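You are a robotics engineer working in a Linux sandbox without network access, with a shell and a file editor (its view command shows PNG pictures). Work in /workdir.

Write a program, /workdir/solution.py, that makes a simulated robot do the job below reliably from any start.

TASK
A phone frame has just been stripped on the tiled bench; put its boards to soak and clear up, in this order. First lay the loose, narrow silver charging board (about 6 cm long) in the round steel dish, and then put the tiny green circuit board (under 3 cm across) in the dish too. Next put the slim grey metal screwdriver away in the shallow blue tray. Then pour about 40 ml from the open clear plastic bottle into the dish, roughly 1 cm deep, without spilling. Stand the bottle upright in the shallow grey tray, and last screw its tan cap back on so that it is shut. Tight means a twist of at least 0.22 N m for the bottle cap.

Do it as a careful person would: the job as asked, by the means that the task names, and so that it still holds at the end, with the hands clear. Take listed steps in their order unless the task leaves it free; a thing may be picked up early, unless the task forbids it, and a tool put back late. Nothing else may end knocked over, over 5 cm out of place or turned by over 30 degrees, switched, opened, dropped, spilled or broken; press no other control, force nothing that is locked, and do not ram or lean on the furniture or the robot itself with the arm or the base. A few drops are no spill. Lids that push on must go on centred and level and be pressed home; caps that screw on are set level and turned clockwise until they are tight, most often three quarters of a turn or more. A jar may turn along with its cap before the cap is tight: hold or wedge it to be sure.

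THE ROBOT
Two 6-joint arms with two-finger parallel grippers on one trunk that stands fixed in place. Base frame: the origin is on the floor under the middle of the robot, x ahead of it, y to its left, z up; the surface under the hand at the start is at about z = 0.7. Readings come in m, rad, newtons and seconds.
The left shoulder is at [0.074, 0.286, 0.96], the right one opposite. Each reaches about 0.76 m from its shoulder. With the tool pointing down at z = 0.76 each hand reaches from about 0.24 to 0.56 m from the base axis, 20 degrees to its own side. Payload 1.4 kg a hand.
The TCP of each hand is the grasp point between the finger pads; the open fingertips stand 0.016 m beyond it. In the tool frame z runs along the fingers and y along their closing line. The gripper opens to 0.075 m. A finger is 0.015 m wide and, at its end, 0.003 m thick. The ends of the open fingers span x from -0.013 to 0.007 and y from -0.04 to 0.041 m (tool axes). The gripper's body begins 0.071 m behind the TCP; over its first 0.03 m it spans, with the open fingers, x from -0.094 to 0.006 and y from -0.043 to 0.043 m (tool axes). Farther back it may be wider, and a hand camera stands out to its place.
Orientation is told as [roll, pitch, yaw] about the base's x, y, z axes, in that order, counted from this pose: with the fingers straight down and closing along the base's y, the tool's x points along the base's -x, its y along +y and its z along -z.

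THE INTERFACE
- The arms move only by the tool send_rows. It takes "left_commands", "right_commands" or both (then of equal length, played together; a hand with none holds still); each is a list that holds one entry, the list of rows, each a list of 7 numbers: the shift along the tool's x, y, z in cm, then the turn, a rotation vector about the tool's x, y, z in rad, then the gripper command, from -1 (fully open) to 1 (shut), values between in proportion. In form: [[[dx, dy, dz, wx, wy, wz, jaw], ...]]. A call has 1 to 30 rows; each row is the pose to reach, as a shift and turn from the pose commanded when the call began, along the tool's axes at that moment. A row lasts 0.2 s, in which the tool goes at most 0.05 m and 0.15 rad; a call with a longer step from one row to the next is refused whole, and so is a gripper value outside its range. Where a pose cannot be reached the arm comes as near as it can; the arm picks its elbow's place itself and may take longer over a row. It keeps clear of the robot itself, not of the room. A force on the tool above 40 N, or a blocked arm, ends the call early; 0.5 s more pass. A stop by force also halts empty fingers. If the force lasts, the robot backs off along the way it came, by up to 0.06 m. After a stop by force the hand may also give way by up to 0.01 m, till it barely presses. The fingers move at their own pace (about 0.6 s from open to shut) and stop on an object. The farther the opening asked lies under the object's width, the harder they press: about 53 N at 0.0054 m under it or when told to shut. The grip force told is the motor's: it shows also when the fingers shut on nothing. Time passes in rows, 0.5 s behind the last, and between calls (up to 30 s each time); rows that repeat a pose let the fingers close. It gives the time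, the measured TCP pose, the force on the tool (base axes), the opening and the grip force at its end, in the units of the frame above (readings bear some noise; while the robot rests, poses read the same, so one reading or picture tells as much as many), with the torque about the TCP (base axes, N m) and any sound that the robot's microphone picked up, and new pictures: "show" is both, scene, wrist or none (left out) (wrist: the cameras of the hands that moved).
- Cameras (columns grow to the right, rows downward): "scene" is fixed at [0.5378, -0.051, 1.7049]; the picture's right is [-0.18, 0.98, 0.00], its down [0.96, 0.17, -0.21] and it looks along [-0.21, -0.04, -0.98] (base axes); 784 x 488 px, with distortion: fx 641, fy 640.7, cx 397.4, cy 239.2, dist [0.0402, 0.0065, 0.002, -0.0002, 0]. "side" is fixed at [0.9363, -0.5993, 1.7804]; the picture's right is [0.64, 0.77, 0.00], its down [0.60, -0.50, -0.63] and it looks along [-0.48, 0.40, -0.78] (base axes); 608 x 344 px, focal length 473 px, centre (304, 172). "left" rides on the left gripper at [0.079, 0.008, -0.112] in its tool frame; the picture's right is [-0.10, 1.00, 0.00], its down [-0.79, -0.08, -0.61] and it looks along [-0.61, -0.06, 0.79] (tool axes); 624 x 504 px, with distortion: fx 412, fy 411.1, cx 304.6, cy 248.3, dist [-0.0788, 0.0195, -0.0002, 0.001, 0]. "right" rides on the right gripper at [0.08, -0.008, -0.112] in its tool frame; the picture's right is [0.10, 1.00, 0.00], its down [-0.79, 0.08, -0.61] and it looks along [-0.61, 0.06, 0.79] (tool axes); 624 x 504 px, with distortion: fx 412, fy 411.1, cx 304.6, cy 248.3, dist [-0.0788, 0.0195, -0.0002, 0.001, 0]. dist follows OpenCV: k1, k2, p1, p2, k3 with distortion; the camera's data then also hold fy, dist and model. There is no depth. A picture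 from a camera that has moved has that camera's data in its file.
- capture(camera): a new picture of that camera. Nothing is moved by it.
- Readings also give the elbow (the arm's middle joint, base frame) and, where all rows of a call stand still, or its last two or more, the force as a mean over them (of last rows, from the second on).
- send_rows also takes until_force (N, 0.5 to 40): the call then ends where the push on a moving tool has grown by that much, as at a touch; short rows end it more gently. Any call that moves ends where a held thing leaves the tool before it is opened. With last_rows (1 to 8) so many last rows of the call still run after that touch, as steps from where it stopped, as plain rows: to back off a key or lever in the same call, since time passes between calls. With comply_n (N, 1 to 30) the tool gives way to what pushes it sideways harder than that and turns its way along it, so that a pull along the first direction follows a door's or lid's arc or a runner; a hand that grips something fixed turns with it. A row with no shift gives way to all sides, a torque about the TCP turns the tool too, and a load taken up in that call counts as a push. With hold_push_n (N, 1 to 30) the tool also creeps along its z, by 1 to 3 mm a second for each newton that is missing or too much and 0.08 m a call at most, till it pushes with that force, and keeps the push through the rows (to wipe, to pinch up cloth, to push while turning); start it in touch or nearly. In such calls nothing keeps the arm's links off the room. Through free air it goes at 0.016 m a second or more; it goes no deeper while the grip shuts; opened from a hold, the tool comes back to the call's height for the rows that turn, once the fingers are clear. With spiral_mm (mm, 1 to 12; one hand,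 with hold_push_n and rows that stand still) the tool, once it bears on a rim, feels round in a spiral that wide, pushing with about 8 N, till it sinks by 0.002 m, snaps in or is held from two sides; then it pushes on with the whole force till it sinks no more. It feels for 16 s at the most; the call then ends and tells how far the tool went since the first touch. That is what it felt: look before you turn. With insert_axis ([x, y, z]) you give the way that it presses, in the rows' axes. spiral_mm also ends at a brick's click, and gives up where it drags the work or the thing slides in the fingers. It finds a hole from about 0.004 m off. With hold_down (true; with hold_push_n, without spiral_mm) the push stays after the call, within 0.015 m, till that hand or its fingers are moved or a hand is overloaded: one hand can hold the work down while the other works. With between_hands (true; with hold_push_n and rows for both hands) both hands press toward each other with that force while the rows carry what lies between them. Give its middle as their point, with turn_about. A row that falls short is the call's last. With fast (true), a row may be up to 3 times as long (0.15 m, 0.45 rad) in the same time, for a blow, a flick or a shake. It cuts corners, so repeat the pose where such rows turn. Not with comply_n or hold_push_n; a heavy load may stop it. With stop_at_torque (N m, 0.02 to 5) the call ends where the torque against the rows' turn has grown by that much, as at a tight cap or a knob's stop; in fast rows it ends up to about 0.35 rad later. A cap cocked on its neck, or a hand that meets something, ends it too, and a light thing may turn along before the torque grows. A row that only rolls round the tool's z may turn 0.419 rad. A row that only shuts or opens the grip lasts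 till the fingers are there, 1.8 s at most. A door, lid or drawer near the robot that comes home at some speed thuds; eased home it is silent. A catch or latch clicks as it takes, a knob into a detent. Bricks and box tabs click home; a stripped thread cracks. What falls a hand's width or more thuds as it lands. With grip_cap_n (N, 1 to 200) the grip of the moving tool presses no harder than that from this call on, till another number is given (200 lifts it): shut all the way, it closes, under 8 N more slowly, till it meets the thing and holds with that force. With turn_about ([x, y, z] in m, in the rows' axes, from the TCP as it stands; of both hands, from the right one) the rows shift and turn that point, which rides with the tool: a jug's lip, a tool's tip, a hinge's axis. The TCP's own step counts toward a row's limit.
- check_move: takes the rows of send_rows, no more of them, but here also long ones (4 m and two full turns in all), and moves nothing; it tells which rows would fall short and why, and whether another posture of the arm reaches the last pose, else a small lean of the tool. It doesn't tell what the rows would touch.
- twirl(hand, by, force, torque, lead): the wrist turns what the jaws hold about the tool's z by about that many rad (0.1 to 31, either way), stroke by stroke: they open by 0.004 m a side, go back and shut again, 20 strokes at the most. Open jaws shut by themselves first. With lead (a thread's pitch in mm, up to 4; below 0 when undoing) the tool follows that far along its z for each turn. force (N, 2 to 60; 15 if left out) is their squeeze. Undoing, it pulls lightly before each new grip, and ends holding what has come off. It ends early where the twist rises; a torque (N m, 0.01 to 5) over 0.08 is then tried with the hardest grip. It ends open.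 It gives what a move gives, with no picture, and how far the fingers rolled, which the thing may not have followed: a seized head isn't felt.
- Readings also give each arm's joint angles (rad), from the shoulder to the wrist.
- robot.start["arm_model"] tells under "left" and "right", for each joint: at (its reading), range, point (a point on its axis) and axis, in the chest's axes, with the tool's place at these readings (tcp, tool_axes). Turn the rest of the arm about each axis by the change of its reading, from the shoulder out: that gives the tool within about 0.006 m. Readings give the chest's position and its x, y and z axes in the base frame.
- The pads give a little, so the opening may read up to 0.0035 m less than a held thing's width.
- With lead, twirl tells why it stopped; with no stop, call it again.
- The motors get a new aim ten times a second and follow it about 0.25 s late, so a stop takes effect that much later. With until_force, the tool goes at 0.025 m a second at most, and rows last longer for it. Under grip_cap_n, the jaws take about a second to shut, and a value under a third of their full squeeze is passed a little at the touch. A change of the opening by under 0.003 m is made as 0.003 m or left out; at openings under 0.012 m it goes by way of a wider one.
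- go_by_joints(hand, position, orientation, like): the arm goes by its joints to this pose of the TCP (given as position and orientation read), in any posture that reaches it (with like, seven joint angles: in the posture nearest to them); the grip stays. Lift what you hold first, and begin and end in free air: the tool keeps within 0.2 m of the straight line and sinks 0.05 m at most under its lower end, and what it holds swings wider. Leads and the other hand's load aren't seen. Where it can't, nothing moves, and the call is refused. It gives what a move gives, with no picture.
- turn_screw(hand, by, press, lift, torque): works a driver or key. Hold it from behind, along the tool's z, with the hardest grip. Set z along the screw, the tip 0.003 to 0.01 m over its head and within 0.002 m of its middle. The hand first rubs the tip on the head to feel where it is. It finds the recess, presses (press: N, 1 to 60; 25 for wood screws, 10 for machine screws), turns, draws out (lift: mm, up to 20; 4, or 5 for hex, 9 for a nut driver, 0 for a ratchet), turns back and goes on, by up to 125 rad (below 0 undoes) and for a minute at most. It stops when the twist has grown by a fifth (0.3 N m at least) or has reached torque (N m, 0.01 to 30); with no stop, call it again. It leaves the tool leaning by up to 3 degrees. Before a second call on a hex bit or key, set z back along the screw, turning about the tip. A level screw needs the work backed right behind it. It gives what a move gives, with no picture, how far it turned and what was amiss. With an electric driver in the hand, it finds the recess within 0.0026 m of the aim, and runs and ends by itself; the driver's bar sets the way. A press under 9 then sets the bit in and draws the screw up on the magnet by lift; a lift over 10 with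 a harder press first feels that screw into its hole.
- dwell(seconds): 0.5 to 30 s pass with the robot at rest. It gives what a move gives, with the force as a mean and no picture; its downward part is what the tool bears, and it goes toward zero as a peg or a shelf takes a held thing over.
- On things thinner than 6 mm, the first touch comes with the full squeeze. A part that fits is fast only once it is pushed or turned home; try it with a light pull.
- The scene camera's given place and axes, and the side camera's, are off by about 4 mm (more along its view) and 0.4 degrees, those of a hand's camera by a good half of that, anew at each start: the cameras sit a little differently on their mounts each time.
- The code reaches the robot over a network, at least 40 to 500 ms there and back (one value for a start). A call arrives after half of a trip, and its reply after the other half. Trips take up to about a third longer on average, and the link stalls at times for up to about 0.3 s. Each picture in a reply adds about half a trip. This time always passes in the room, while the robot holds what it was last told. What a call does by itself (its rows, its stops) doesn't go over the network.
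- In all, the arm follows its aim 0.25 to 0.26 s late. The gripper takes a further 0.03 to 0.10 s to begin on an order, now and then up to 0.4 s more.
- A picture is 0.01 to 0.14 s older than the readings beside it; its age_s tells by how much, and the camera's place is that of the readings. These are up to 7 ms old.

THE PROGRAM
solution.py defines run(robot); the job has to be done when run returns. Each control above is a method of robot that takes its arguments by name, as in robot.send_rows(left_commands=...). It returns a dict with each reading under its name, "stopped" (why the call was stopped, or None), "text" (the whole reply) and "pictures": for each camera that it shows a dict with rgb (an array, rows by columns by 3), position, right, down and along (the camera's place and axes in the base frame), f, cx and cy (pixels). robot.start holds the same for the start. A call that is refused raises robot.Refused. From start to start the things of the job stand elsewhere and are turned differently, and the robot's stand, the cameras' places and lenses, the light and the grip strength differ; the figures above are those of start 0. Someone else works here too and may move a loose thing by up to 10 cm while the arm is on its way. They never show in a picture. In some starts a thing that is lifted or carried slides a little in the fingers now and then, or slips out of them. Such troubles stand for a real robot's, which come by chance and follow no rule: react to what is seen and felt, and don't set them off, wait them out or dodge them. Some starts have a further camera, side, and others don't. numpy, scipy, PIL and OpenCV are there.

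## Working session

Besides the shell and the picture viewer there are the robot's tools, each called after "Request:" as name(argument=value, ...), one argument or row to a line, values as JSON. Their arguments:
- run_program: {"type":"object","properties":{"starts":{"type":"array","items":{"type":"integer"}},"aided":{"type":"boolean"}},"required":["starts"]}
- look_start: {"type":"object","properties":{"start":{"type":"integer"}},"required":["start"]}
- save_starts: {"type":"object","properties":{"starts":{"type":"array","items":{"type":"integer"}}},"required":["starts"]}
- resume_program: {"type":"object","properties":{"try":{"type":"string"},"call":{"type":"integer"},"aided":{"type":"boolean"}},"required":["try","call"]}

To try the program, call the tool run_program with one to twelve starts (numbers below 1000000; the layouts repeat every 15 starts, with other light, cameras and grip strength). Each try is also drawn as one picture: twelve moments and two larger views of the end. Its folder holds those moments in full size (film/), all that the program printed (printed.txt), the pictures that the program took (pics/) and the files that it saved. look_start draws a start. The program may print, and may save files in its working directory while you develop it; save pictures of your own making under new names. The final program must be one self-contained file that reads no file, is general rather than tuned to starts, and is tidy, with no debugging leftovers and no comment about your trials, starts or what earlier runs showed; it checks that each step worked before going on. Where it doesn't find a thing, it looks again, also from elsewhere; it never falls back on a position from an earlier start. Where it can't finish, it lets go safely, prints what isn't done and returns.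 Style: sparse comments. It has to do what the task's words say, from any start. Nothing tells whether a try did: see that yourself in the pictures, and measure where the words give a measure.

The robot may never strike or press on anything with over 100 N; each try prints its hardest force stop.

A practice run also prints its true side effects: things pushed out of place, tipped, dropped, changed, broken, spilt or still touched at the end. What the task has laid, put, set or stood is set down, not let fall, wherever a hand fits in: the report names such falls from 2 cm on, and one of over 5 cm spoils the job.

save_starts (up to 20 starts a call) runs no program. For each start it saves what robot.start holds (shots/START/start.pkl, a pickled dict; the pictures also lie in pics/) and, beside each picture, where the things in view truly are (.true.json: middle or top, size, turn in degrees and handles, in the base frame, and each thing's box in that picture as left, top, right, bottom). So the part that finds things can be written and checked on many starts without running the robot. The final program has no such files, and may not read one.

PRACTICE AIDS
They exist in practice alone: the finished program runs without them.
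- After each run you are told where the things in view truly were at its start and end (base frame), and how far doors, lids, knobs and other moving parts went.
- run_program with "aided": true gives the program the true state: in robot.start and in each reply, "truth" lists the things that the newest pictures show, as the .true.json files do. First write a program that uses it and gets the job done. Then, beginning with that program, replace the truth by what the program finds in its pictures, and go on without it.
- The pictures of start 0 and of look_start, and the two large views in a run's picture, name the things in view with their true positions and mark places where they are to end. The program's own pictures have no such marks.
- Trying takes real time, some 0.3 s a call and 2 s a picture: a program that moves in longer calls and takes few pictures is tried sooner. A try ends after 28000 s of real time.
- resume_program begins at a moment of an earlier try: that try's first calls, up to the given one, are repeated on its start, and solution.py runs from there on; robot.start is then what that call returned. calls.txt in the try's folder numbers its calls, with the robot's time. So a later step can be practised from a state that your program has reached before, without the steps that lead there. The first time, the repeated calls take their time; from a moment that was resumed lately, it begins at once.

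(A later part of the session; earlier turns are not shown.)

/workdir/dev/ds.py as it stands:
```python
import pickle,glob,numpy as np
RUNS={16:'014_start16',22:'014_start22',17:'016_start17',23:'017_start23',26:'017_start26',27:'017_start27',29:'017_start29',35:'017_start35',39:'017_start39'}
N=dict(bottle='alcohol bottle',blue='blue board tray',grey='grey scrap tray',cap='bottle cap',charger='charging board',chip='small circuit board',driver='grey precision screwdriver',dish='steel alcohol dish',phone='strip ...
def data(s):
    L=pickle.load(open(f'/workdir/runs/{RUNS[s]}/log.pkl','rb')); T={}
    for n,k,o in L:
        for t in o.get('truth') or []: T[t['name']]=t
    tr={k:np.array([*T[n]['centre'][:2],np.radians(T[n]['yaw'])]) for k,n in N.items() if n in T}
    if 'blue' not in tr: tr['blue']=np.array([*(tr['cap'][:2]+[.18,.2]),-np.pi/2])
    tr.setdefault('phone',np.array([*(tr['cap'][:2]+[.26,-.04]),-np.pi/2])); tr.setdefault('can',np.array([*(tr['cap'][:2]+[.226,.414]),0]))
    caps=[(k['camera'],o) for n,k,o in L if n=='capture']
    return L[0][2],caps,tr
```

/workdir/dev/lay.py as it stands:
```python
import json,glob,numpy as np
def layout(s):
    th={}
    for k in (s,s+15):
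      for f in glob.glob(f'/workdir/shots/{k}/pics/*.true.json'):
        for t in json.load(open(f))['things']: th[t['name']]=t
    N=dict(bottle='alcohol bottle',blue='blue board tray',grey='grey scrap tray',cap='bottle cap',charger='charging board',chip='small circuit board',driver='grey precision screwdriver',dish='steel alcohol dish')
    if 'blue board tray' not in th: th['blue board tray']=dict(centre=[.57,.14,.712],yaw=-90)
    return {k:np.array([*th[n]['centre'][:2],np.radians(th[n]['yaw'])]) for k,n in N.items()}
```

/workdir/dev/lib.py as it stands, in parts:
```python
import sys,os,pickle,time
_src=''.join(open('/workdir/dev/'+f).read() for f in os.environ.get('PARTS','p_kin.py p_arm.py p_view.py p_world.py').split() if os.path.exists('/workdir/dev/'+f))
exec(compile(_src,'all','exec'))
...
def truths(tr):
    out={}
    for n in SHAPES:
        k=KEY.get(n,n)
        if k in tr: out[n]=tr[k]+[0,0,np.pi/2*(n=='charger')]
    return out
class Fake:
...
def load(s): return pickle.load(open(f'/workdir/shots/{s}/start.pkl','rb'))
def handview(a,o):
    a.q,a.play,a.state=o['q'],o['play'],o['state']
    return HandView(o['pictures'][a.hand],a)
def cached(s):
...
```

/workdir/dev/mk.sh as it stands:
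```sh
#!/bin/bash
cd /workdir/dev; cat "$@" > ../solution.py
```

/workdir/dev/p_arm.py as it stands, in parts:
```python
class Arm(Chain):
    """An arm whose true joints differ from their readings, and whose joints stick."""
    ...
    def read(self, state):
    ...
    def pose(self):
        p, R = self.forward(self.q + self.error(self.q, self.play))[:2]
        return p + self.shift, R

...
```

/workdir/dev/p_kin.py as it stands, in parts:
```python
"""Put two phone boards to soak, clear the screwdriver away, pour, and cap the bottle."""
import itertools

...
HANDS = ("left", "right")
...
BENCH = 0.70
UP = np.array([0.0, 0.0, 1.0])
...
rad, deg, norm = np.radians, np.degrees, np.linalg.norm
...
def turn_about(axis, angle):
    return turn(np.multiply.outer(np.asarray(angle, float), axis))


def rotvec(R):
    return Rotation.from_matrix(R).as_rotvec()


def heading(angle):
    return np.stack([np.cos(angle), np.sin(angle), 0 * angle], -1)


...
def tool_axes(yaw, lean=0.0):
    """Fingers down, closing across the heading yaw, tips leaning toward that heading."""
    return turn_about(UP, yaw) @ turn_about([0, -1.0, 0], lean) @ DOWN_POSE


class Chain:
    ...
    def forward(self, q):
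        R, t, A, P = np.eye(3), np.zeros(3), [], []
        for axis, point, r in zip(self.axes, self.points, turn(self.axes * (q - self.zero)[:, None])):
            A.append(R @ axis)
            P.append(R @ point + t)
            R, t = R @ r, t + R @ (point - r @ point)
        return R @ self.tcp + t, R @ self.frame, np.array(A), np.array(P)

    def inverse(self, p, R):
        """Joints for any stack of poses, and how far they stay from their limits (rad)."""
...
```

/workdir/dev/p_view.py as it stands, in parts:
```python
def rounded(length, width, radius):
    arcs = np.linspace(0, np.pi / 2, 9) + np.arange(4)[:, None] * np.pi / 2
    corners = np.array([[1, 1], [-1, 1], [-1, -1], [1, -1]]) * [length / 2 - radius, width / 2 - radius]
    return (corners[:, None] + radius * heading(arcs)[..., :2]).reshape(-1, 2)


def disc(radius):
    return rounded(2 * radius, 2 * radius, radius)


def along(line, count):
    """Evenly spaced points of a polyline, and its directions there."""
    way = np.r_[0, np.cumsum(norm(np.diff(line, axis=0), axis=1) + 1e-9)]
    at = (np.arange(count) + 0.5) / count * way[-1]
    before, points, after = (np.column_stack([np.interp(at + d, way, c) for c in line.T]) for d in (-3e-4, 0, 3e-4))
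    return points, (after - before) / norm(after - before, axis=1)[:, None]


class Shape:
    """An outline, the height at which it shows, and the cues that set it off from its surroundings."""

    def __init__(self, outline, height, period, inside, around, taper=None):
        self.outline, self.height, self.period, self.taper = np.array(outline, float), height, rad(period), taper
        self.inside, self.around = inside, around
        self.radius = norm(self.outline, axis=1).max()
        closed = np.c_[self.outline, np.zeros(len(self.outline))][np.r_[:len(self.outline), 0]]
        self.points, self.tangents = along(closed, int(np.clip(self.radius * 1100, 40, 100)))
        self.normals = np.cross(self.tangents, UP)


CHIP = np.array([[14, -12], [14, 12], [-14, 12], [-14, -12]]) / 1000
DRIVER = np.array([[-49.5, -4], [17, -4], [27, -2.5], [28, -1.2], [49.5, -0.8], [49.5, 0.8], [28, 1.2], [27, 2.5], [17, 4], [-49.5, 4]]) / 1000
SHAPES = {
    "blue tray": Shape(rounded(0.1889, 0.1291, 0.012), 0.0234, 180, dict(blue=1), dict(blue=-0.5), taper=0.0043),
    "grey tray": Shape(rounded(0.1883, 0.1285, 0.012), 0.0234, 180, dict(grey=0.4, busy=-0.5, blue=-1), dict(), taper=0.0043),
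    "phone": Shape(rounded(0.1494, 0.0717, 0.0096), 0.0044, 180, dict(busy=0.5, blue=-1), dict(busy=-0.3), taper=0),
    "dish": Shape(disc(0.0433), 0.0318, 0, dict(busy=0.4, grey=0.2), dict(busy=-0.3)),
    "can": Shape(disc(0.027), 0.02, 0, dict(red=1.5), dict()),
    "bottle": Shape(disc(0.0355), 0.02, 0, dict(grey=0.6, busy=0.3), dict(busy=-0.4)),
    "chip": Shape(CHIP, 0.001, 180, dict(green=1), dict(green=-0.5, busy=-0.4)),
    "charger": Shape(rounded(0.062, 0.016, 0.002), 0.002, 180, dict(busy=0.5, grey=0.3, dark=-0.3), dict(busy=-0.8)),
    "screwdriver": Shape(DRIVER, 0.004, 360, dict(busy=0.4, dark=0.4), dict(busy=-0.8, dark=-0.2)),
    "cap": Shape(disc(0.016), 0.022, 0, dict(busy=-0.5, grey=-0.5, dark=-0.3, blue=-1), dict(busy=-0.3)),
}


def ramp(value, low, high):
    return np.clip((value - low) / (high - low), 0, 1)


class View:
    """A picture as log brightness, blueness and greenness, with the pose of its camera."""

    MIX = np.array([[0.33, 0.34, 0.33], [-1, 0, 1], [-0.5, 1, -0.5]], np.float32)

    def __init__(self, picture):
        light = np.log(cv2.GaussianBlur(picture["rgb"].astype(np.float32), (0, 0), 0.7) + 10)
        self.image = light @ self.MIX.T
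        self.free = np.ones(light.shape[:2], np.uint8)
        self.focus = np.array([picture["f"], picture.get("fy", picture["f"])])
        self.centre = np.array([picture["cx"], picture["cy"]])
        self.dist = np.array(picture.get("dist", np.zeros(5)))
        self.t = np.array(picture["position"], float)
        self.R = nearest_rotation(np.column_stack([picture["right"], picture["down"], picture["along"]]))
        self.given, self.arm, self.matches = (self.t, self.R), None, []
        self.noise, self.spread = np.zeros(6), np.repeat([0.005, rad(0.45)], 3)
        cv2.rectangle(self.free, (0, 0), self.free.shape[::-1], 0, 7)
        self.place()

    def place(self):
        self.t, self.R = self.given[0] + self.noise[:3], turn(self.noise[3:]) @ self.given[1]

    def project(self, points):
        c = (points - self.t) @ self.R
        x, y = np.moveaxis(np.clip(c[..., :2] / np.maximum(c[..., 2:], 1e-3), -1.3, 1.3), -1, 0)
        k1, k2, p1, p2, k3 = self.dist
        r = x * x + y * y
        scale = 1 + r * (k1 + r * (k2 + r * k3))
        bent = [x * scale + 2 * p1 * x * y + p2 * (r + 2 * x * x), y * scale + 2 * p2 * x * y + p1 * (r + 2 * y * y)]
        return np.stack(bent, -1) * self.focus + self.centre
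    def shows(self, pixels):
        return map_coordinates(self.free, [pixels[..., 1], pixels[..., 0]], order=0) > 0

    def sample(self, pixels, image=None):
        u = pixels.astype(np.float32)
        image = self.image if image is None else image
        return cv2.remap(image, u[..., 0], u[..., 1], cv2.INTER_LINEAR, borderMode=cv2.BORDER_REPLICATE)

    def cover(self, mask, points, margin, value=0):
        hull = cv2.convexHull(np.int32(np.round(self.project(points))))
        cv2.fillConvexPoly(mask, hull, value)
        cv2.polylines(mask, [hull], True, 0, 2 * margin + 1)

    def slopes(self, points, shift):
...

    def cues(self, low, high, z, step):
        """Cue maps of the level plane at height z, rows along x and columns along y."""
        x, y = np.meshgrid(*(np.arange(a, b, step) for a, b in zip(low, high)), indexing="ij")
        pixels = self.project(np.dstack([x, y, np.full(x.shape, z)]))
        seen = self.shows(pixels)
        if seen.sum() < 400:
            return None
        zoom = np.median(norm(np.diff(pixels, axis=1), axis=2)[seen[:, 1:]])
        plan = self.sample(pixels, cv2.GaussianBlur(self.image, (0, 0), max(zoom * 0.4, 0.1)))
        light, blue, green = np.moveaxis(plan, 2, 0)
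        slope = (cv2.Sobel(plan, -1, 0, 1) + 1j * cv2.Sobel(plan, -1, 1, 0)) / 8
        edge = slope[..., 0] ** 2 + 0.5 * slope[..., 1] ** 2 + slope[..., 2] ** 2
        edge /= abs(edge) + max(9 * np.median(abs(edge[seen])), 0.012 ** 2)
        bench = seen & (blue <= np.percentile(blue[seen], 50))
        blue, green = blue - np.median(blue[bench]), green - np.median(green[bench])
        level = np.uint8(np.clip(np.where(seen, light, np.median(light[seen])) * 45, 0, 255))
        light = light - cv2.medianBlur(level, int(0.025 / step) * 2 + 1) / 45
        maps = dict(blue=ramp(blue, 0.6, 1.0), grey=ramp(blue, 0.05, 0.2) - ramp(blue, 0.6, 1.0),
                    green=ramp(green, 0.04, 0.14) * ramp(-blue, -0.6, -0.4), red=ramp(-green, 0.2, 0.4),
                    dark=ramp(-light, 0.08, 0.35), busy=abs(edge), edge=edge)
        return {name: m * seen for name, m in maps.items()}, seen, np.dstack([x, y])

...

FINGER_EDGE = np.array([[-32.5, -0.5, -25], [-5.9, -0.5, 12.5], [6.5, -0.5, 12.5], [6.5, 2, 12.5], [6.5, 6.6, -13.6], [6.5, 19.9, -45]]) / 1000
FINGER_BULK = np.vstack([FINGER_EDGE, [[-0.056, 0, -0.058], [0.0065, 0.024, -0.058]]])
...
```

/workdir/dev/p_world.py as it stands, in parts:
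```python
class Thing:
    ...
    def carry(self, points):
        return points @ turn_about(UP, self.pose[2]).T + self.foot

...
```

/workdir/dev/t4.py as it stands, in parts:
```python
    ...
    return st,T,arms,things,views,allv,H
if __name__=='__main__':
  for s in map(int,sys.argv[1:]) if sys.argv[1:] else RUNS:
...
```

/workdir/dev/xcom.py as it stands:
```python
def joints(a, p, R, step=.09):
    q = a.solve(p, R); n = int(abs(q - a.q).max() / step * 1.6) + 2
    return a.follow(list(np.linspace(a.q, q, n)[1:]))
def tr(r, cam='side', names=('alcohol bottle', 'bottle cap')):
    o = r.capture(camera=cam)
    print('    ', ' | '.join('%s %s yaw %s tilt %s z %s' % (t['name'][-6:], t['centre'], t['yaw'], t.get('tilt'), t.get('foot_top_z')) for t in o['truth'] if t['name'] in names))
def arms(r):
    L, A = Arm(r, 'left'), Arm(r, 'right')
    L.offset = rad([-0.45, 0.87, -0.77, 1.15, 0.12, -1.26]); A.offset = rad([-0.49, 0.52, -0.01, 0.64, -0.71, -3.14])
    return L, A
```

View /workdir/v/m.png

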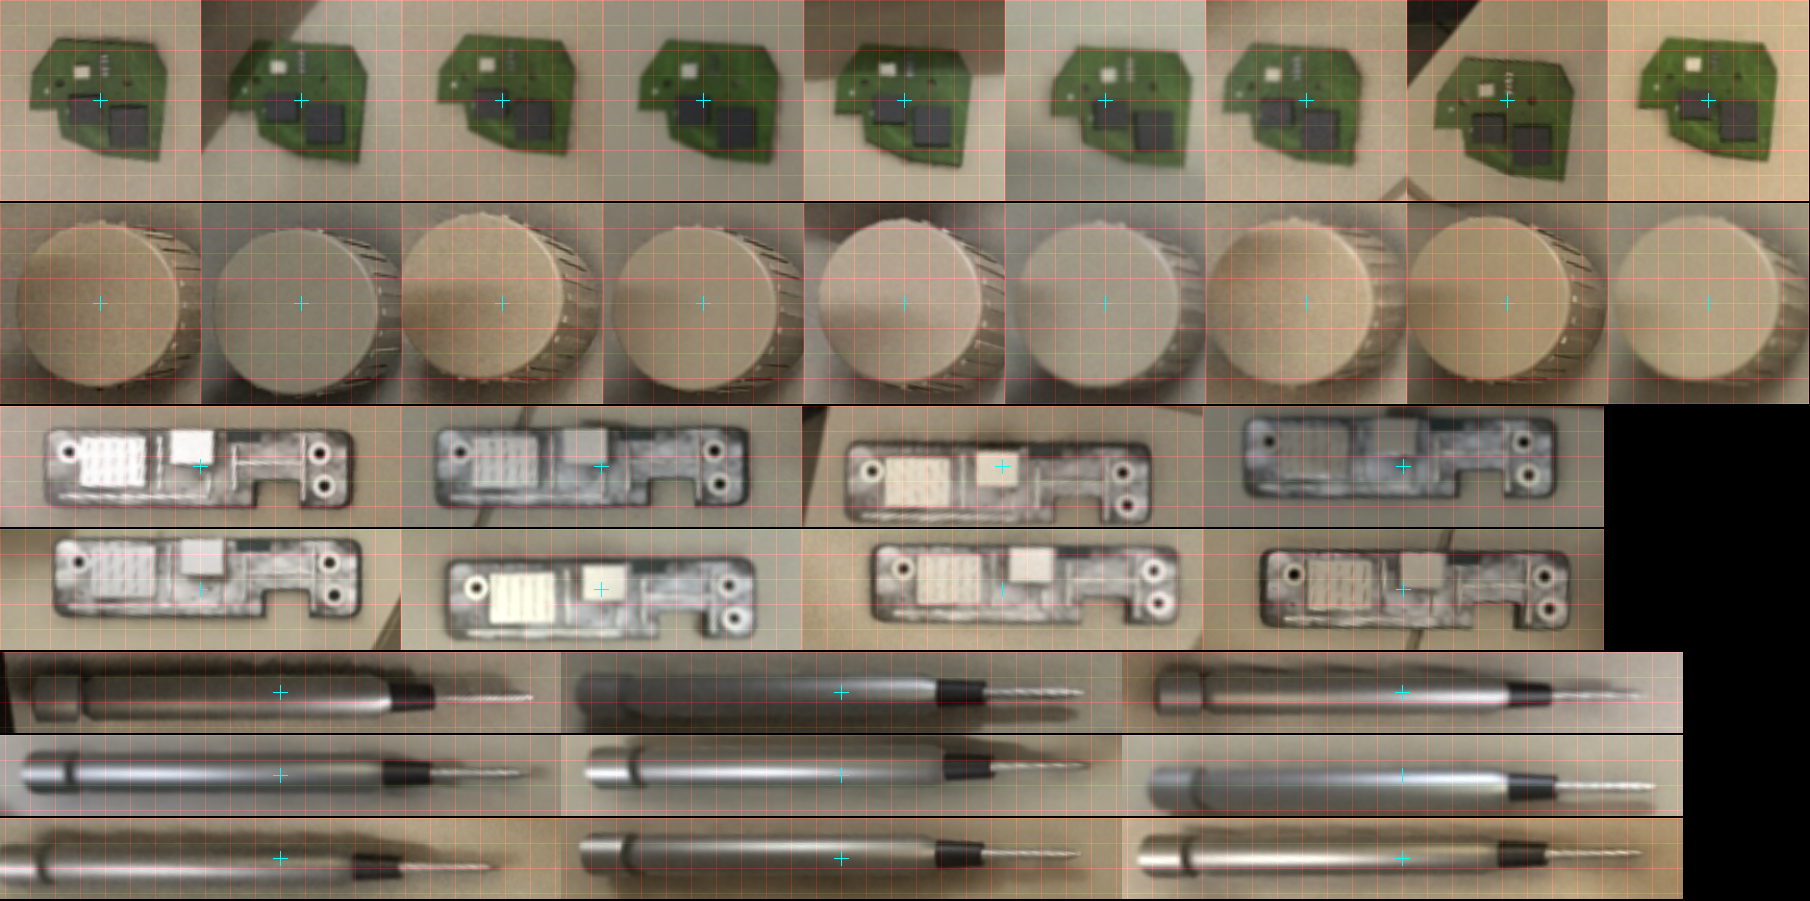

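```bash
cd /workdir/dev; python3 - <<'E'
s=open('p_view.py').read()
i=s.index('class Shape:'); j=s.index('def ramp(')
s=s[:i]+'''class Shape:
    """An outline, the height at which it shows, and the turn after which it looks the same."""

    def __init__(self, outline, height, period, taper=None, tall=0.0):
        self.outline, self.height, self.period, self.taper = np.array(outline, float), height, rad(period), taper
        self.top = max(height, tall)
        self.levels = np.array([0.1, 0.4, 0.7]) * tall if tall else [height]
        self.radius = norm(self.outline, axis=1).max()
        self.step = 0.003 if self.radius > 0.06 else 0.002 if tall else 0.0015
        self.half = int((self.radius + 0.016) / self.step)
        closed = np.c_[self.outline, np.zeros(len(self.outline))][np.r_[:len(self.outline), 0]]
        self.points, self.tangents = along(closed, int(np.clip(self.radius * 1600, 48, 100)))
        self.normals = np.cross(self.tangents, UP)

    def stamps(self, yaw):
        """Kernels that average over the outline's directions, its inside and its surroundings."""
        M, size = turn_about(UP, yaw)[:2].T, (2 * self.half + 1,) * 2
        rim, body = np.zeros(size, complex), np.zeros(size, np.uint8)
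        cells = np.int32(np.round(self.points @ M / self.step + self.half))
        np.add.at(rim, tuple(cells.T), (self.normals @ M @ [1, 1j]) ** 2 / len(cells))
        cv2.fillPoly(body, [np.int32((self.outline @ M[:2] / self.step + self.half)[:, ::-1] * 16)], 1, shift=4)
        depth = (cv2.distanceTransform(body, cv2.DIST_L2, 5) - cv2.distanceTransform(1 - body, cv2.DIST_L2, 5)) * self.step
        inside, around = depth > min(0.004, depth.max() / 3), (depth < -0.005) & (depth > -0.014)
        return [np.float32(kernel) for kernel in (rim.real, rim.imag, inside / inside.sum(), around / around.sum())]


CHIP = [(12.6, -12.3), (14.2, 5.9), (10.8, 11.5), (-8.2, 12.3), (-13.4, 4.3), (-14.2, -1.3), (-8.4, -1.5), (-7.4, -7.7), (0.6, -11.3)]
DRIVER = [(-49.5, -4.2), (17, -4.2), (21.5, -2.8), (30.5, -2.2), (30.5, -0.8), (49.5, -0.8)]
SHAPES = {
    "blue tray": Shape(rounded(0.1889, 0.1291, 0.012), 0.0234, 180, taper=0.0043),
    "grey tray": Shape(rounded(0.1883, 0.1285, 0.012), 0.0234, 180, taper=0.0043),
    "phone": Shape(rounded(0.1494, 0.0717, 0.0096), 0.0044, 180, taper=0),
    "dish": Shape(disc(0.0433), 0.0318, 0),
    "can": Shape(disc(0.027), 0.02, 0, tall=0.14),
    "bottle": Shape(disc(0.0355), 0.02, 0, tall=0.156),
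    "chip": Shape(np.array(CHIP) / 1000, 0.001, 360),
    "cap": Shape(disc(0.016), 0.022, 0),
    "charger": Shape(rounded(0.062, 0.016, 0.003), 0.002, 180),
    "screwdriver": Shape(np.array(DRIVER + [(x, -y) for x, y in DRIVER[::-1]]) / 1000, 0.004, 360),
}
#LOOKS
LOOKS = {}
#END


'''+s[j:]
i=s.index('    def cues(self'); j=s.index('FINGER_EDGE =')
s=s[:i]+'''    def without(self, things):
        """The usable pixels, less these things; a tray's floor stays."""
        free = self.free.copy()
        for thing in things:
            shape = thing.shape
            rims = [thing.carry(shape.points + UP * z) for z in (0, shape.top)]
            if ((np.vstack(rims) - self.t) @ self.R[:, 2]).min() < 0.01:
                continue
            clear = np.ones_like(free)
            self.cover(clear, np.vstack(rims), 3)
            if "tray" in thing.name:
                inner = [thing.carry(shape.points - shape.normals * 0.008 + UP * z) for z in (0, shape.top)]
                clear |= np.bitwise_and(*[self.cover(np.zeros_like(free), rim, 1, 1) for rim in inner])
            free &= clear
        return free

    def cues(self, low, high, z, step, free):
        """Cue maps of the level plane at height z, rows along x and columns along y."""
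        x, y = np.meshgrid(*(np.arange(a, b, step) for a, b in zip(low, high)), indexing="ij")
        pixels = self.project(np.dstack([x, y, np.full(x.shape, z)]))
        seen = self.sample(pixels, free) > 0
        if seen.sum() < 200:
            return None
        zoom = np.median(norm(np.diff(pixels, axis=1), axis=2)[seen[:, 1:]])
        plan = self.sample(pixels, cv2.GaussianBlur(self.image, (0, 0), max(zoom * 0.4, 0.1)))
        light, blue, green = np.moveaxis(plan - self.tint, 2, 0)
        slope = (cv2.Sobel(plan, -1, 0, 1) + 1j * cv2.Sobel(plan, -1, 1, 0)) / 8
        edge = slope[..., 0] ** 2 + 0.5 * slope[..., 1] ** 2 + slope[..., 2] ** 2
        grain = 9 * np.median(abs(edge[seen]))
        faint, sharp = (edge / (abs(edge) + max(min(grain, 0.03 ** 2), least ** 2)) for least in (0.014, 0.05))
        level = np.uint8(np.clip(np.where(seen, light, np.median(light[seen])) * 45, 0, 255))
        light = light - cv2.medianBlur(level, int(0.025 / step) * 2 + 1) / 45
        maps = dict(blue=ramp(blue, 0.6, 1.0), grey=ramp(blue, 0.05, 0.2) - ramp(blue, 0.6, 1.0), tan=ramp(-blue, 0, 0.12),
                    green=ramp(green, 0.03, 0.14) * ramp(-blue, -0.6, -0.4), red=ramp(-green, 0.2, 0.4),
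                    dark=ramp(-light, 0.08, 0.5), bright=ramp(light, 0.05, 0.3), busy=abs(faint), sharp=abs(sharp),
                    hidden=0 * light, edge=faint, hard=sharp)
        return {name: np.where(seen, m, name == "hidden") for name, m in maps.items()}, np.dstack([x, y])

    def scores(self, name, low, high, free):
        """For each place in the box, how well the thing fits there, and its pose."""
        shape, (bias, rim, inside, around) = SHAPES[name], LOOKS[name]
        pad, layers = shape.half * shape.step, 0
        for z in shape.levels:
            found = self.cues(np.subtract(low, pad), np.add(high, pad), BENCH + z, shape.step, free)
            if found is None:
                return np.array([-9.0]), np.zeros((1, 3))
            maps, places = found
            edge, *areas = (sum(weight * maps[cue] for cue, weight in cues.items()) for cues in (rim, inside, around))
            layers += np.float32([edge.real, edge.imag, *areas]) / len(shape.levels)
        best, yaws = np.full(places.shape[:2], -99.0), np.zeros(places.shape[:2])
        for yaw in np.linspace(0, shape.period, int(shape.period * shape.radius / shape.step / 2) + 1, endpoint=False):
            score = sum(cv2.filter2D(layer, -1, kernel) for layer, kernel in zip(layers, shape.stamps(yaw)))
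            yaws[score > best], best = yaw, np.maximum(score, best)
        core = np.s_[shape.half:-shape.half, shape.half:-shape.half]
        return best[core].ravel() + bias, np.dstack([places, yaws])[core].reshape(-1, 3)


'''+s[j:]
s=s.replace('''        cv2.polylines(mask, [hull], True, 0, 2 * margin + 1)
''','''        return cv2.polylines(mask, [hull], True, 0, 2 * margin + 1)
''')
s=s.replace('''        self.place()

    def place(self):
        self.t, self.R = self.given[0]''','''        self.place()

    @functools.cached_property
    def tint(self):
        """The bench's blueness and greenness in this picture."""
        pixels = self.project(np.moveaxis(np.mgrid[0.25:0.7:0.005, -0.45:0.45:0.005, BENCH:BENCH + 0.1], 0, -1)[:, :, 0])
        colours = self.sample(pixels)[self.shows(pixels)]
        colours = colours[colours[:, 1] <= np.percentile(colours[:, 1], 60)] if len(colours) else np.zeros((1, 3))
        return np.median(colours, 0) * np.float32([0, 1, 1])

    def place(self):
        self.t, self.R = self.given[0]''')
open('p_view.py','w').write(s)
s=open('p_kin.py').read().replace('import itertools','import functools\nimport itertools'); open('p_kin.py','w').write(s)
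E
cat > train.py <<'E'
from lib import *
import json,glob
CU=['blue','grey','tan','green','red','dark','bright','busy','sharp','hidden']; FE=['edge','hard']+['i_'+c for c in CU]+['a_'+c for c in CU]
ORDER=list(SHAPES); LO,HI=[.17,-.48],[.78,.5]
INIT={'blue tray':dict(i_blue=1,a_blue=-.5),'grey tray':dict(i_grey=.4,i_busy=-.5,i_blue=-1),'phone':dict(i_busy=.5,i_blue=-1,a_busy=-.3),'dish':dict(i_busy=.4,i_grey=.2,a_busy=-.3),'can':dict(i_red=1.5),'bottle':dict(i_grey=.6,i_busy=.3,a_busy=-.4),'chip':dict(i_green=1,a_green=-.5,a_busy=-.4),'charger':dict(i_busy=.5,i_grey=.3,i_dark=-.3,a_busy=-.8),'screwdriver':dict(i_busy=.4,i_dark=.4,a_busy=-.8,a_dark=-.2),'cap':dict(i_busy=-.5,i_grey=-.5,i_dark=-.3,i_blue=-1,a_busy=-.3)}
def look(w,b): return (b,{k:w.get(k,0) for k in('edge','hard')},{c:w.get('i_'+c,0) for c in CU},{c:w.get('a_'+c,0) for c in CU})
def sets():
    for s in RUNS:
        T,arms,V=cached(s)
        for k,v in V.items():
            if k!='scene2' and not k.startswith('rbottle'): yield (s,k),T,v,(.006 if k!='side' else .014)
    for s in range(0,20):
        st=load(s); tr=layout(s%15)
        if s%15: tr['blue']=np.r_[tr['cap'][:2]+[.18,.2],-np.pi/2]
        tr['phone']=np.r_[tr['cap'][:2]+[.26,-.04],-np.pi/2]; tr['can']=np.r_[tr['cap'][:2]+[.226,.414],0]
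        p=st['pictures']['scene']; v=View(p); v.rgb=p['rgb']
        for h in HANDS:
            a=Arm(Fake(st),h); x,R,A,P=a.forward(a.q)
            for seg in ((P[1],P[2]),(P[2],P[3]),(P[3],P[5]),(P[5],x),(x+R@[.079,0,-.112],x+R@[-.05,0,-.09])):
                v.cover(v.free,np.vstack([np.array(seg)+d*.05 for d in np.vstack([np.eye(3),-np.eye(3)])]),6)
        yield (s,'start'),truths(tr),v,.014
def box(v):
    g=np.moveaxis(np.mgrid[LO[0]:HI[0]:.01,LO[1]:HI[1]:.01,.7:.8],0,-1)[:,:,0]; ok=v.shows(v.project(g))
    if v.arm: ok&=norm(g-v.t,axis=2)<.45
    if ok.sum()<10: return None
    return g[ok].min(0)[:2],g[ok].max(0)[:2]
def mine(names,W):
    D={n:[] for n in names}
    for key,T,v,tol in sets():
        b=box(v)
        if b is None: continue
        for n in names:
            sh=SHAPES[n]
            if sh.radius>.06 and v.arm and key[1][1:] not in('cal0','cal3','cal6','dish'): continue
            LOOKS[n]=look(*W[n]); free=v.without([Thing(m,T[m]) for m in ORDER[:min(ORDER.index(n),6)]])
            sc,pl=v.scores(n,*b,free)
            if len(sc)<2: continue
            pad=sh.half*sh.step; M=[v.cues(b[0]-pad,b[1]+pad,BENCH+z,sh.step,free) for z in sh.levels]; org=M[0][1][0,0]
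            def feat(p):
                i,j=np.round((p[:2]-org)/sh.step).astype(int); w=np.s_[i-sh.half:i+sh.half+1,j-sh.half:j+sh.half+1]; k=sh.stamps(p[2])
                return np.mean([[(m[c][w].real*k[0]+m[c][w].imag*k[1]).sum() for c in('edge','hard')]+[(m[c][w]*k[r]).sum() for r in(2,3) for c in CU] for m,_ in M],0)
            d=norm(pl[:,:2]-T[n][:2],axis=1); ok=d<tol+(.006 if sh.levels[0]!=sh.height or n=='screwdriver' else 0)
            if ok.any():
                k=np.where(ok,sc,-99).argmax(); f=feat(pl[k])
                if f[FE.index('i_hidden')]<.2: D[n].append((1,f,key,pl[k],sc[k]))
            sc=np.where(d>max(.03,sh.radius*(1.3 if len(sh.levels)==1 else 2.2)),sc,-99)
            for _ in range(5):
                k=sc.argmax()
                if sc[k]<-90: break
                D[n].append((0,feat(pl[k]),key,pl[k],sc[k])); sc[norm(pl[:,:2]-pl[k,:2],axis=1)<.02]=-99
    return D
def fit(rows,use=None,l1=.004,l2=.002):
    from scipy.optimize import minimize
    y=np.array([r[0] for r in rows])*2-1.; X=np.array([r[1] for r in rows]); m=np.array([use is None or f in use for f in FE]); X=np.c_[X[:,m],np.ones(len(X))]; wt=np.where(y>0,2,1.)
    def f(w):
        h=np.maximum(0,1-y*(X@w)); a=np.sqrt(w[:-1]**2+1e-4); return (wt*h**2).sum()/30+l1*a.sum()+l2*(w[:-1]**2).sum(),-2*(wt*h*y)@X/30+np.r_[l1*w[:-1]/a+2*l2*w[:-1],0]
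    w=minimize(f,np.zeros(X.shape[1]),jac=True,method='L-BFGS-B').x; return dict(zip(np.array(FE)[m].tolist(),w[:-1].tolist())),w[-1]
def report(n,rows,W):
    w=np.array([W[0].get(f,0) for f in FE]); sc=np.array([r[1]@w+W[1] for r in rows]); y=np.array([r[0] for r in rows])
    print(n,'pos',y.sum(),np.sort(sc[y==1])[:6].round(2),'neg',np.sort(sc[y==0])[::-1][:6].round(2)); print('    ',{k:round(v,1) for k,v in W[0].items() if abs(v)>.12},round(W[1],2)); return sc,y
if __name__=='__main__':
    names=sys.argv[2:]; tag=sys.argv[1]
    try: W,ALL=pickle.load(open(f'train{tag}.pkl','rb'))
    except FileNotFoundError: W={n:({'edge':1,**INIT[n]},0) for n in names}; ALL={n:[] for n in names}
    for it in range(2):
        D=mine(names,W)
        for n in names: ALL[n]=[r for r in ALL[n] if not r[0]]+D[n]; W[n]=fit(ALL[n])
        pickle.dump((W,ALL),open(f'train{tag}.pkl','wb'))
    for n in names: report(n,ALL[n],W[n])
E
export OMP_NUM_THREADS=1 OPENBLAS_NUM_THREADS=1; time ( python3 train.py A 'blue tray' 'grey tray' phone dish can bottle cap chip > A.txt 2>&1 & python3 train.py B charger screwdriver > B.txt 2>&1; wait ); cat A.txt B.txt
```

```text
Still running in the background as job /tmp/bash_jobs.1000/8225a6966f47 (pid 3571).
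```

```bash
cd /workdir/dev; cat /tmp/bash_jobs.1000/8225a6966f47/rc /tmp/bash_jobs.1000/8225a6966f47/stderr; cat A.txt B.txt; ls -la train*.pkl; ps aux | grep train.py | head
```

```text
Shell command timed out.
Tool interaction exceeded 880.0 seconds.
```

```bash

```

```text
(no output)
```

```bash
cd /workdir/dev; cat A.txt B.txt; ls -la train*; free -m; pgrep -af python | head; grep -c . p_view.py; grep -n "def without\|def tint\|^LOOKS" p_view.py
```

```text
-rw-r--r-- 1 agent agent    4771 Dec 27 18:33 train.py
-rw-r--r-- 1 agent agent 2043510 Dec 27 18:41 trainA.pkl
               total        used        free      shared  buff/cache   available
Mem:            3984         279        3798          13          60        3705
Swap:              0           0           0
195
62:LOOKS = {}
90:    def tint(self):
146:    def without(self, things):
```

```bash
cd /workdir/dev; python3 - <<'E'
s=open('p_view.py').read()
s=s.replace("shape.radius / shape.step / 2) + 1","shape.radius / shape.step / 2.6) + 1")
s=s.replace("    def stamps(self, yaw):","    @functools.cache\n    def stamps(self, yaw):")
open('p_view.py','w').write(s)
s=open('train.py').read()
s=s.replace("import json,glob","import json,glob\ncv2.setNumThreads(1)").replace("norm(g-v.t,axis=2)<.45","norm(g-v.t,axis=2)<.4").replace("for it in range(2):","for it in range(int(os.environ.get('ROUNDS',1))):")
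open('train.py','w').write(s)
E
export OMP_NUM_THREADS=1 OPENBLAS_NUM_THREADS=1
ROUNDS=0 timeout 100 python3 train.py A 'blue tray' 'grey tray' phone dish can bottle cap chip
nohup nice -n 10 timeout 1500 python3 train.py B charger screwdriver > B.txt 2>&1 &
```

```text
blue tray pos 60 [0.55 0.83 0.97 0.98 1.   1.76] neg [-0.88 -0.9  -0.9  -0.9  -0.91 -0.91]
     {'edge': 0.3, 'hard': 1.0, 'i_blue': 5.0, 'i_grey': 0.3, 'i_tan': -0.1, 'a_tan': -0.2, 'a_dark': 0.1, 'a_sharp': 0.7, 'a_hidden': 0.6} -2.7
grey tray pos 49 [0.3  0.57 0.63 0.64 0.64 0.69] neg [ 0.5  -0.25 -0.74 -0.75 -0.76 -0.76]
     {'edge': 2.6, 'hard': 3.7, 'i_grey': 2.0, 'i_tan': -0.3, 'i_dark': 3.5, 'i_bright': -0.6, 'i_busy': -2.3, 'a_grey': -3.3, 'a_tan': -2.0, 'a_sharp': -0.6, 'a_hidden': 0.9} -3.31
phone pos 49 [-1.91 -0.58 -0.3  -0.06  0.09  0.2 ] neg [-0.09 -0.12 -0.35 -0.38 -0.39 -0.4 ]
     {'hard': 3.0, 'i_grey': -0.2, 'i_tan': -0.7, 'i_green': 1.4, 'i_red': -1.3, 'i_bright': 1.2, 'i_busy': 2.4, 'i_hidden': 0.4, 'a_grey': 1.0, 'a_tan': 1.8, 'a_green': -1.1, 'a_dark': -3.0, 'a_bright': -6.9, 'a_busy': -0.3, 'a_sharp': -0.6, 'a_hidden': 1.3} -3.44
dish pos 92 [0.33 0.65 0.75 0.77 0.99 1.  ] neg [-0.53 -0.54 -0.59 -0.68 -0.76 -0.78]
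     {'edge': 2.4, 'hard': 4.7, 'i_grey': 0.7, 'i_tan': -1.4, 'i_dark': 2.2, 'i_bright': 0.5, 'i_busy': 0.7, 'i_sharp': 1.0, 'a_grey': -1.1, 'a_tan': -0.3, 'a_dark': 0.3, 'a_bright': -0.9, 'a_busy': 0.3, 'a_hidden': 2.1} -5.06
can pos 29 [-0.29  0.17  0.45  0.59  0.62  0.64] neg [ 0.97  0.36 -0.06 -0.36 -0.53 -0.55]
     {'edge': 4.4, 'hard': 2.3, 'i_grey': 0.8, 'i_tan': 1.9, 'i_green': -0.5, 'i_red': 2.4, 'i_dark': 2.2, 'i_busy': -1.3, 'i_sharp': 2.9, 'a_tan': 0.8, 'a_green': -1.0, 'a_red': 0.6, 'a_dark': -0.7, 'a_bright': 0.5, 'a_busy': 1.1, 'a_sharp': 2.7, 'a_hidden': 2.5} -6.68
bottle pos 39 [-0.74 -0.18  0.06  0.08  0.11  0.32] neg [-0.1  -0.2  -0.35 -0.44 -0.44 -0.49]
     {'edge': 2.9, 'hard': 1.7, 'i_blue': -1.2, 'i_grey': -1.1, 'i_tan': -2.6, 'i_dark': -6.2, 'i_bright': 0.9, 'i_busy': 4.4, 'i_hidden': 0.2, 'a_grey': -0.8, 'a_tan': -0.9, 'a_dark': -4.4, 'a_bright': -0.4, 'a_busy': 0.2, 'a_sharp': -2.4, 'a_hidden': -1.3} -1.27
cap pos 95 [0.38 0.79 0.81 0.89 0.94 0.99] neg [-0.62 -0.7  -0.71 -0.74 -0.77 -0.78]
     {'edge': 5.0, 'hard': 2.7, 'i_grey': 0.7, 'i_dark': -0.3, 'i_bright': -0.5, 'i_busy': -2.2, 'i_sharp': -0.6, 'i_hidden': -0.4, 'a_grey': -0.9, 'a_tan': -0.4, 'a_busy': -0.8, 'a_sharp': -0.2, 'a_hidden': -0.3} -2.79
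chip pos 80 [0.54 0.74 0.9  0.98 1.06 1.23] neg [-0.65 -0.78 -0.8  -0.81 -0.84 -0.9 ]
     {'edge': 2.3, 'hard': 1.5, 'i_grey': 0.9, 'i_tan': -2.3, 'i_green': 3.7, 'i_bright': -0.5, 'i_sharp': 0.9, 'a_busy': -0.3, 'a_hidden': 0.7} -3.65
```

```bash
cd /workdir/dev; cat > x9.py <<'E'
def run(robot):
    L, A = Arm(robot, 'left'), Arm(robot, 'right')
    for a in (L, A):
        joints(a, a.base + [.24, 0, 1], tool_axes(0))
    joints(A, A.base + heading(-rad(45)) * .2 + UP, tool_axes(-rad(45)))
    def ok(p, R):
        if L.inverse(p, R)[1] < .01: return None
        p0, R0 = L.forward(L.aim)[:2]; via = p * [0, 1, 1] + [.36, 0, 0]
        o = robot.check_move(left_commands=[[[*map(float, R0.T @ (x - p0) * 100), *map(float, rotvec(R0.T @ R)), -1.] for x in (via, p)]])
        global last; last = o['text']
        return 'body' not in last and 'itself' not in last
    for y, yaw, lean in ((.3, 0, 0), (.15, 0, 0), (.0, 0, 0), (.15, -90, 0), (.15, 45, 0), (.15, -130, 0), (.15, 0, -15), (.42, 0, 0)):
        out = []
        for z in (.716, .74, .77, .8, .84, .88, .92, .97):
            lo, hi, why = .14, .33, ''
            for _ in range(6):
                m = (lo + hi) / 2; r = ok(np.array([m, y, z]), tool_axes(rad(yaw), rad(lean)))
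                if r: hi = m
                else: lo = m; why = '' if r is False else '*'
            out.append('%.3f%s' % (hi, why))
        print(y, yaw, lean, out)
    print(last)
    robot.capture(camera='side')
E
./mk.sh p_kin.py p_arm.py xcom.py x9.py; cat B.txt
```

```text
(no output)
```

Request:
run_program(
  starts=[0],
)

```text
start 0: the program ran to its end; ended at 89 s after 388 calls; force stops 0; side effects: none; picture: runs/018_start0/film.png
truly, at the start (base frame, m): charging board middle [0.334, 0.073, 0.702], turned 14.0 degrees; dish top [0.529, -0.134, 0.704], turned 172.0 degrees; small circuit board middle [0.327, 0.174, 0.701], turned -60.0 degrees; steel alcohol dish middle [0.529, -0.134, 0.716], turned 172.0 degrees; grey precision screwdriver middle [0.443, 0.214, 0.704], turned 33.0 degrees; board tray top [0.505, 0.061, 0.702], turned 6.0 degrees; alcohol bottle middle [0.611, -0.286, 0.778], turned 104.0 degrees; scrap tray top [0.363, -0.298, 0.702], turned -175.0 degrees; bottle cap middle [0.39, -0.06, 0.711], turned -90.0 degrees; grey scrap tray middle [0.363, -0.298, 0.712], turned -175.0 degrees; blue board tray middle [0.505, 0.061, 0.712], turned 6.0 degrees
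truly, at the end (base frame, m): charging board middle [0.334, 0.073, 0.702], turned 14.0 degrees; dish top [0.529, -0.134, 0.704], turned 172.0 degrees; small circuit board middle [0.327, 0.174, 0.701], turned -60.0 degrees; steel alcohol dish middle [0.529, -0.134, 0.716], turned 172.0 degrees; grey precision screwdriver middle [0.443, 0.214, 0.704], turned 33.0 degrees; board tray top [0.505, 0.061, 0.702], turned 6.0 degrees; alcohol bottle middle [0.611, -0.286, 0.778], turned 104.0 degrees; scrap tray top [0.363, -0.298, 0.702], turned -175.0 degrees; grey scrap tray middle [0.363, -0.298, 0.712], turned -175.0 degrees; empty red can middle [0.616, 0.354, 0.768], turned -132.0 degrees; blue board tray middle [0.505, 0.061, 0.712], turned 6.0 degrees
0.3 0 0 ['0.265', '0.262', '0.202', '0.217', '0.226', '0.220', '0.190', '0.143']
0.15 0 0 ['0.265', '0.259', '0.170', '0.170', '0.170', '0.143', '0.143', '0.143']
0.0 0 0 ['0.265', '0.259', '0.170', '0.170', '0.170', '0.143', '0.143', '0.143']
0.15 -90 0 ['0.205', '0.226', '0.226', '0.226', '0.208', '0.143', '0.143', '0.143']
0.15 45 0 ['0.247', '0.241', '0.208', '0.208', '0.199', '0.143', '0.143', '0.143']
0.15 -130 0 ['0.250', '0.268', '0.268', '0.268', '0.220', '0.143', '0.143', '0.143']
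0.15 0 -15 ['0.226', '0.155', '0.164', '0.173', '0.173', '0.143', '0.143', '0.143']
0.42 0 0 ['0.265', '0.262', '0.170', '0.170', '0.170', '0.143', '0.143', '0.143']
every row is in reach
```

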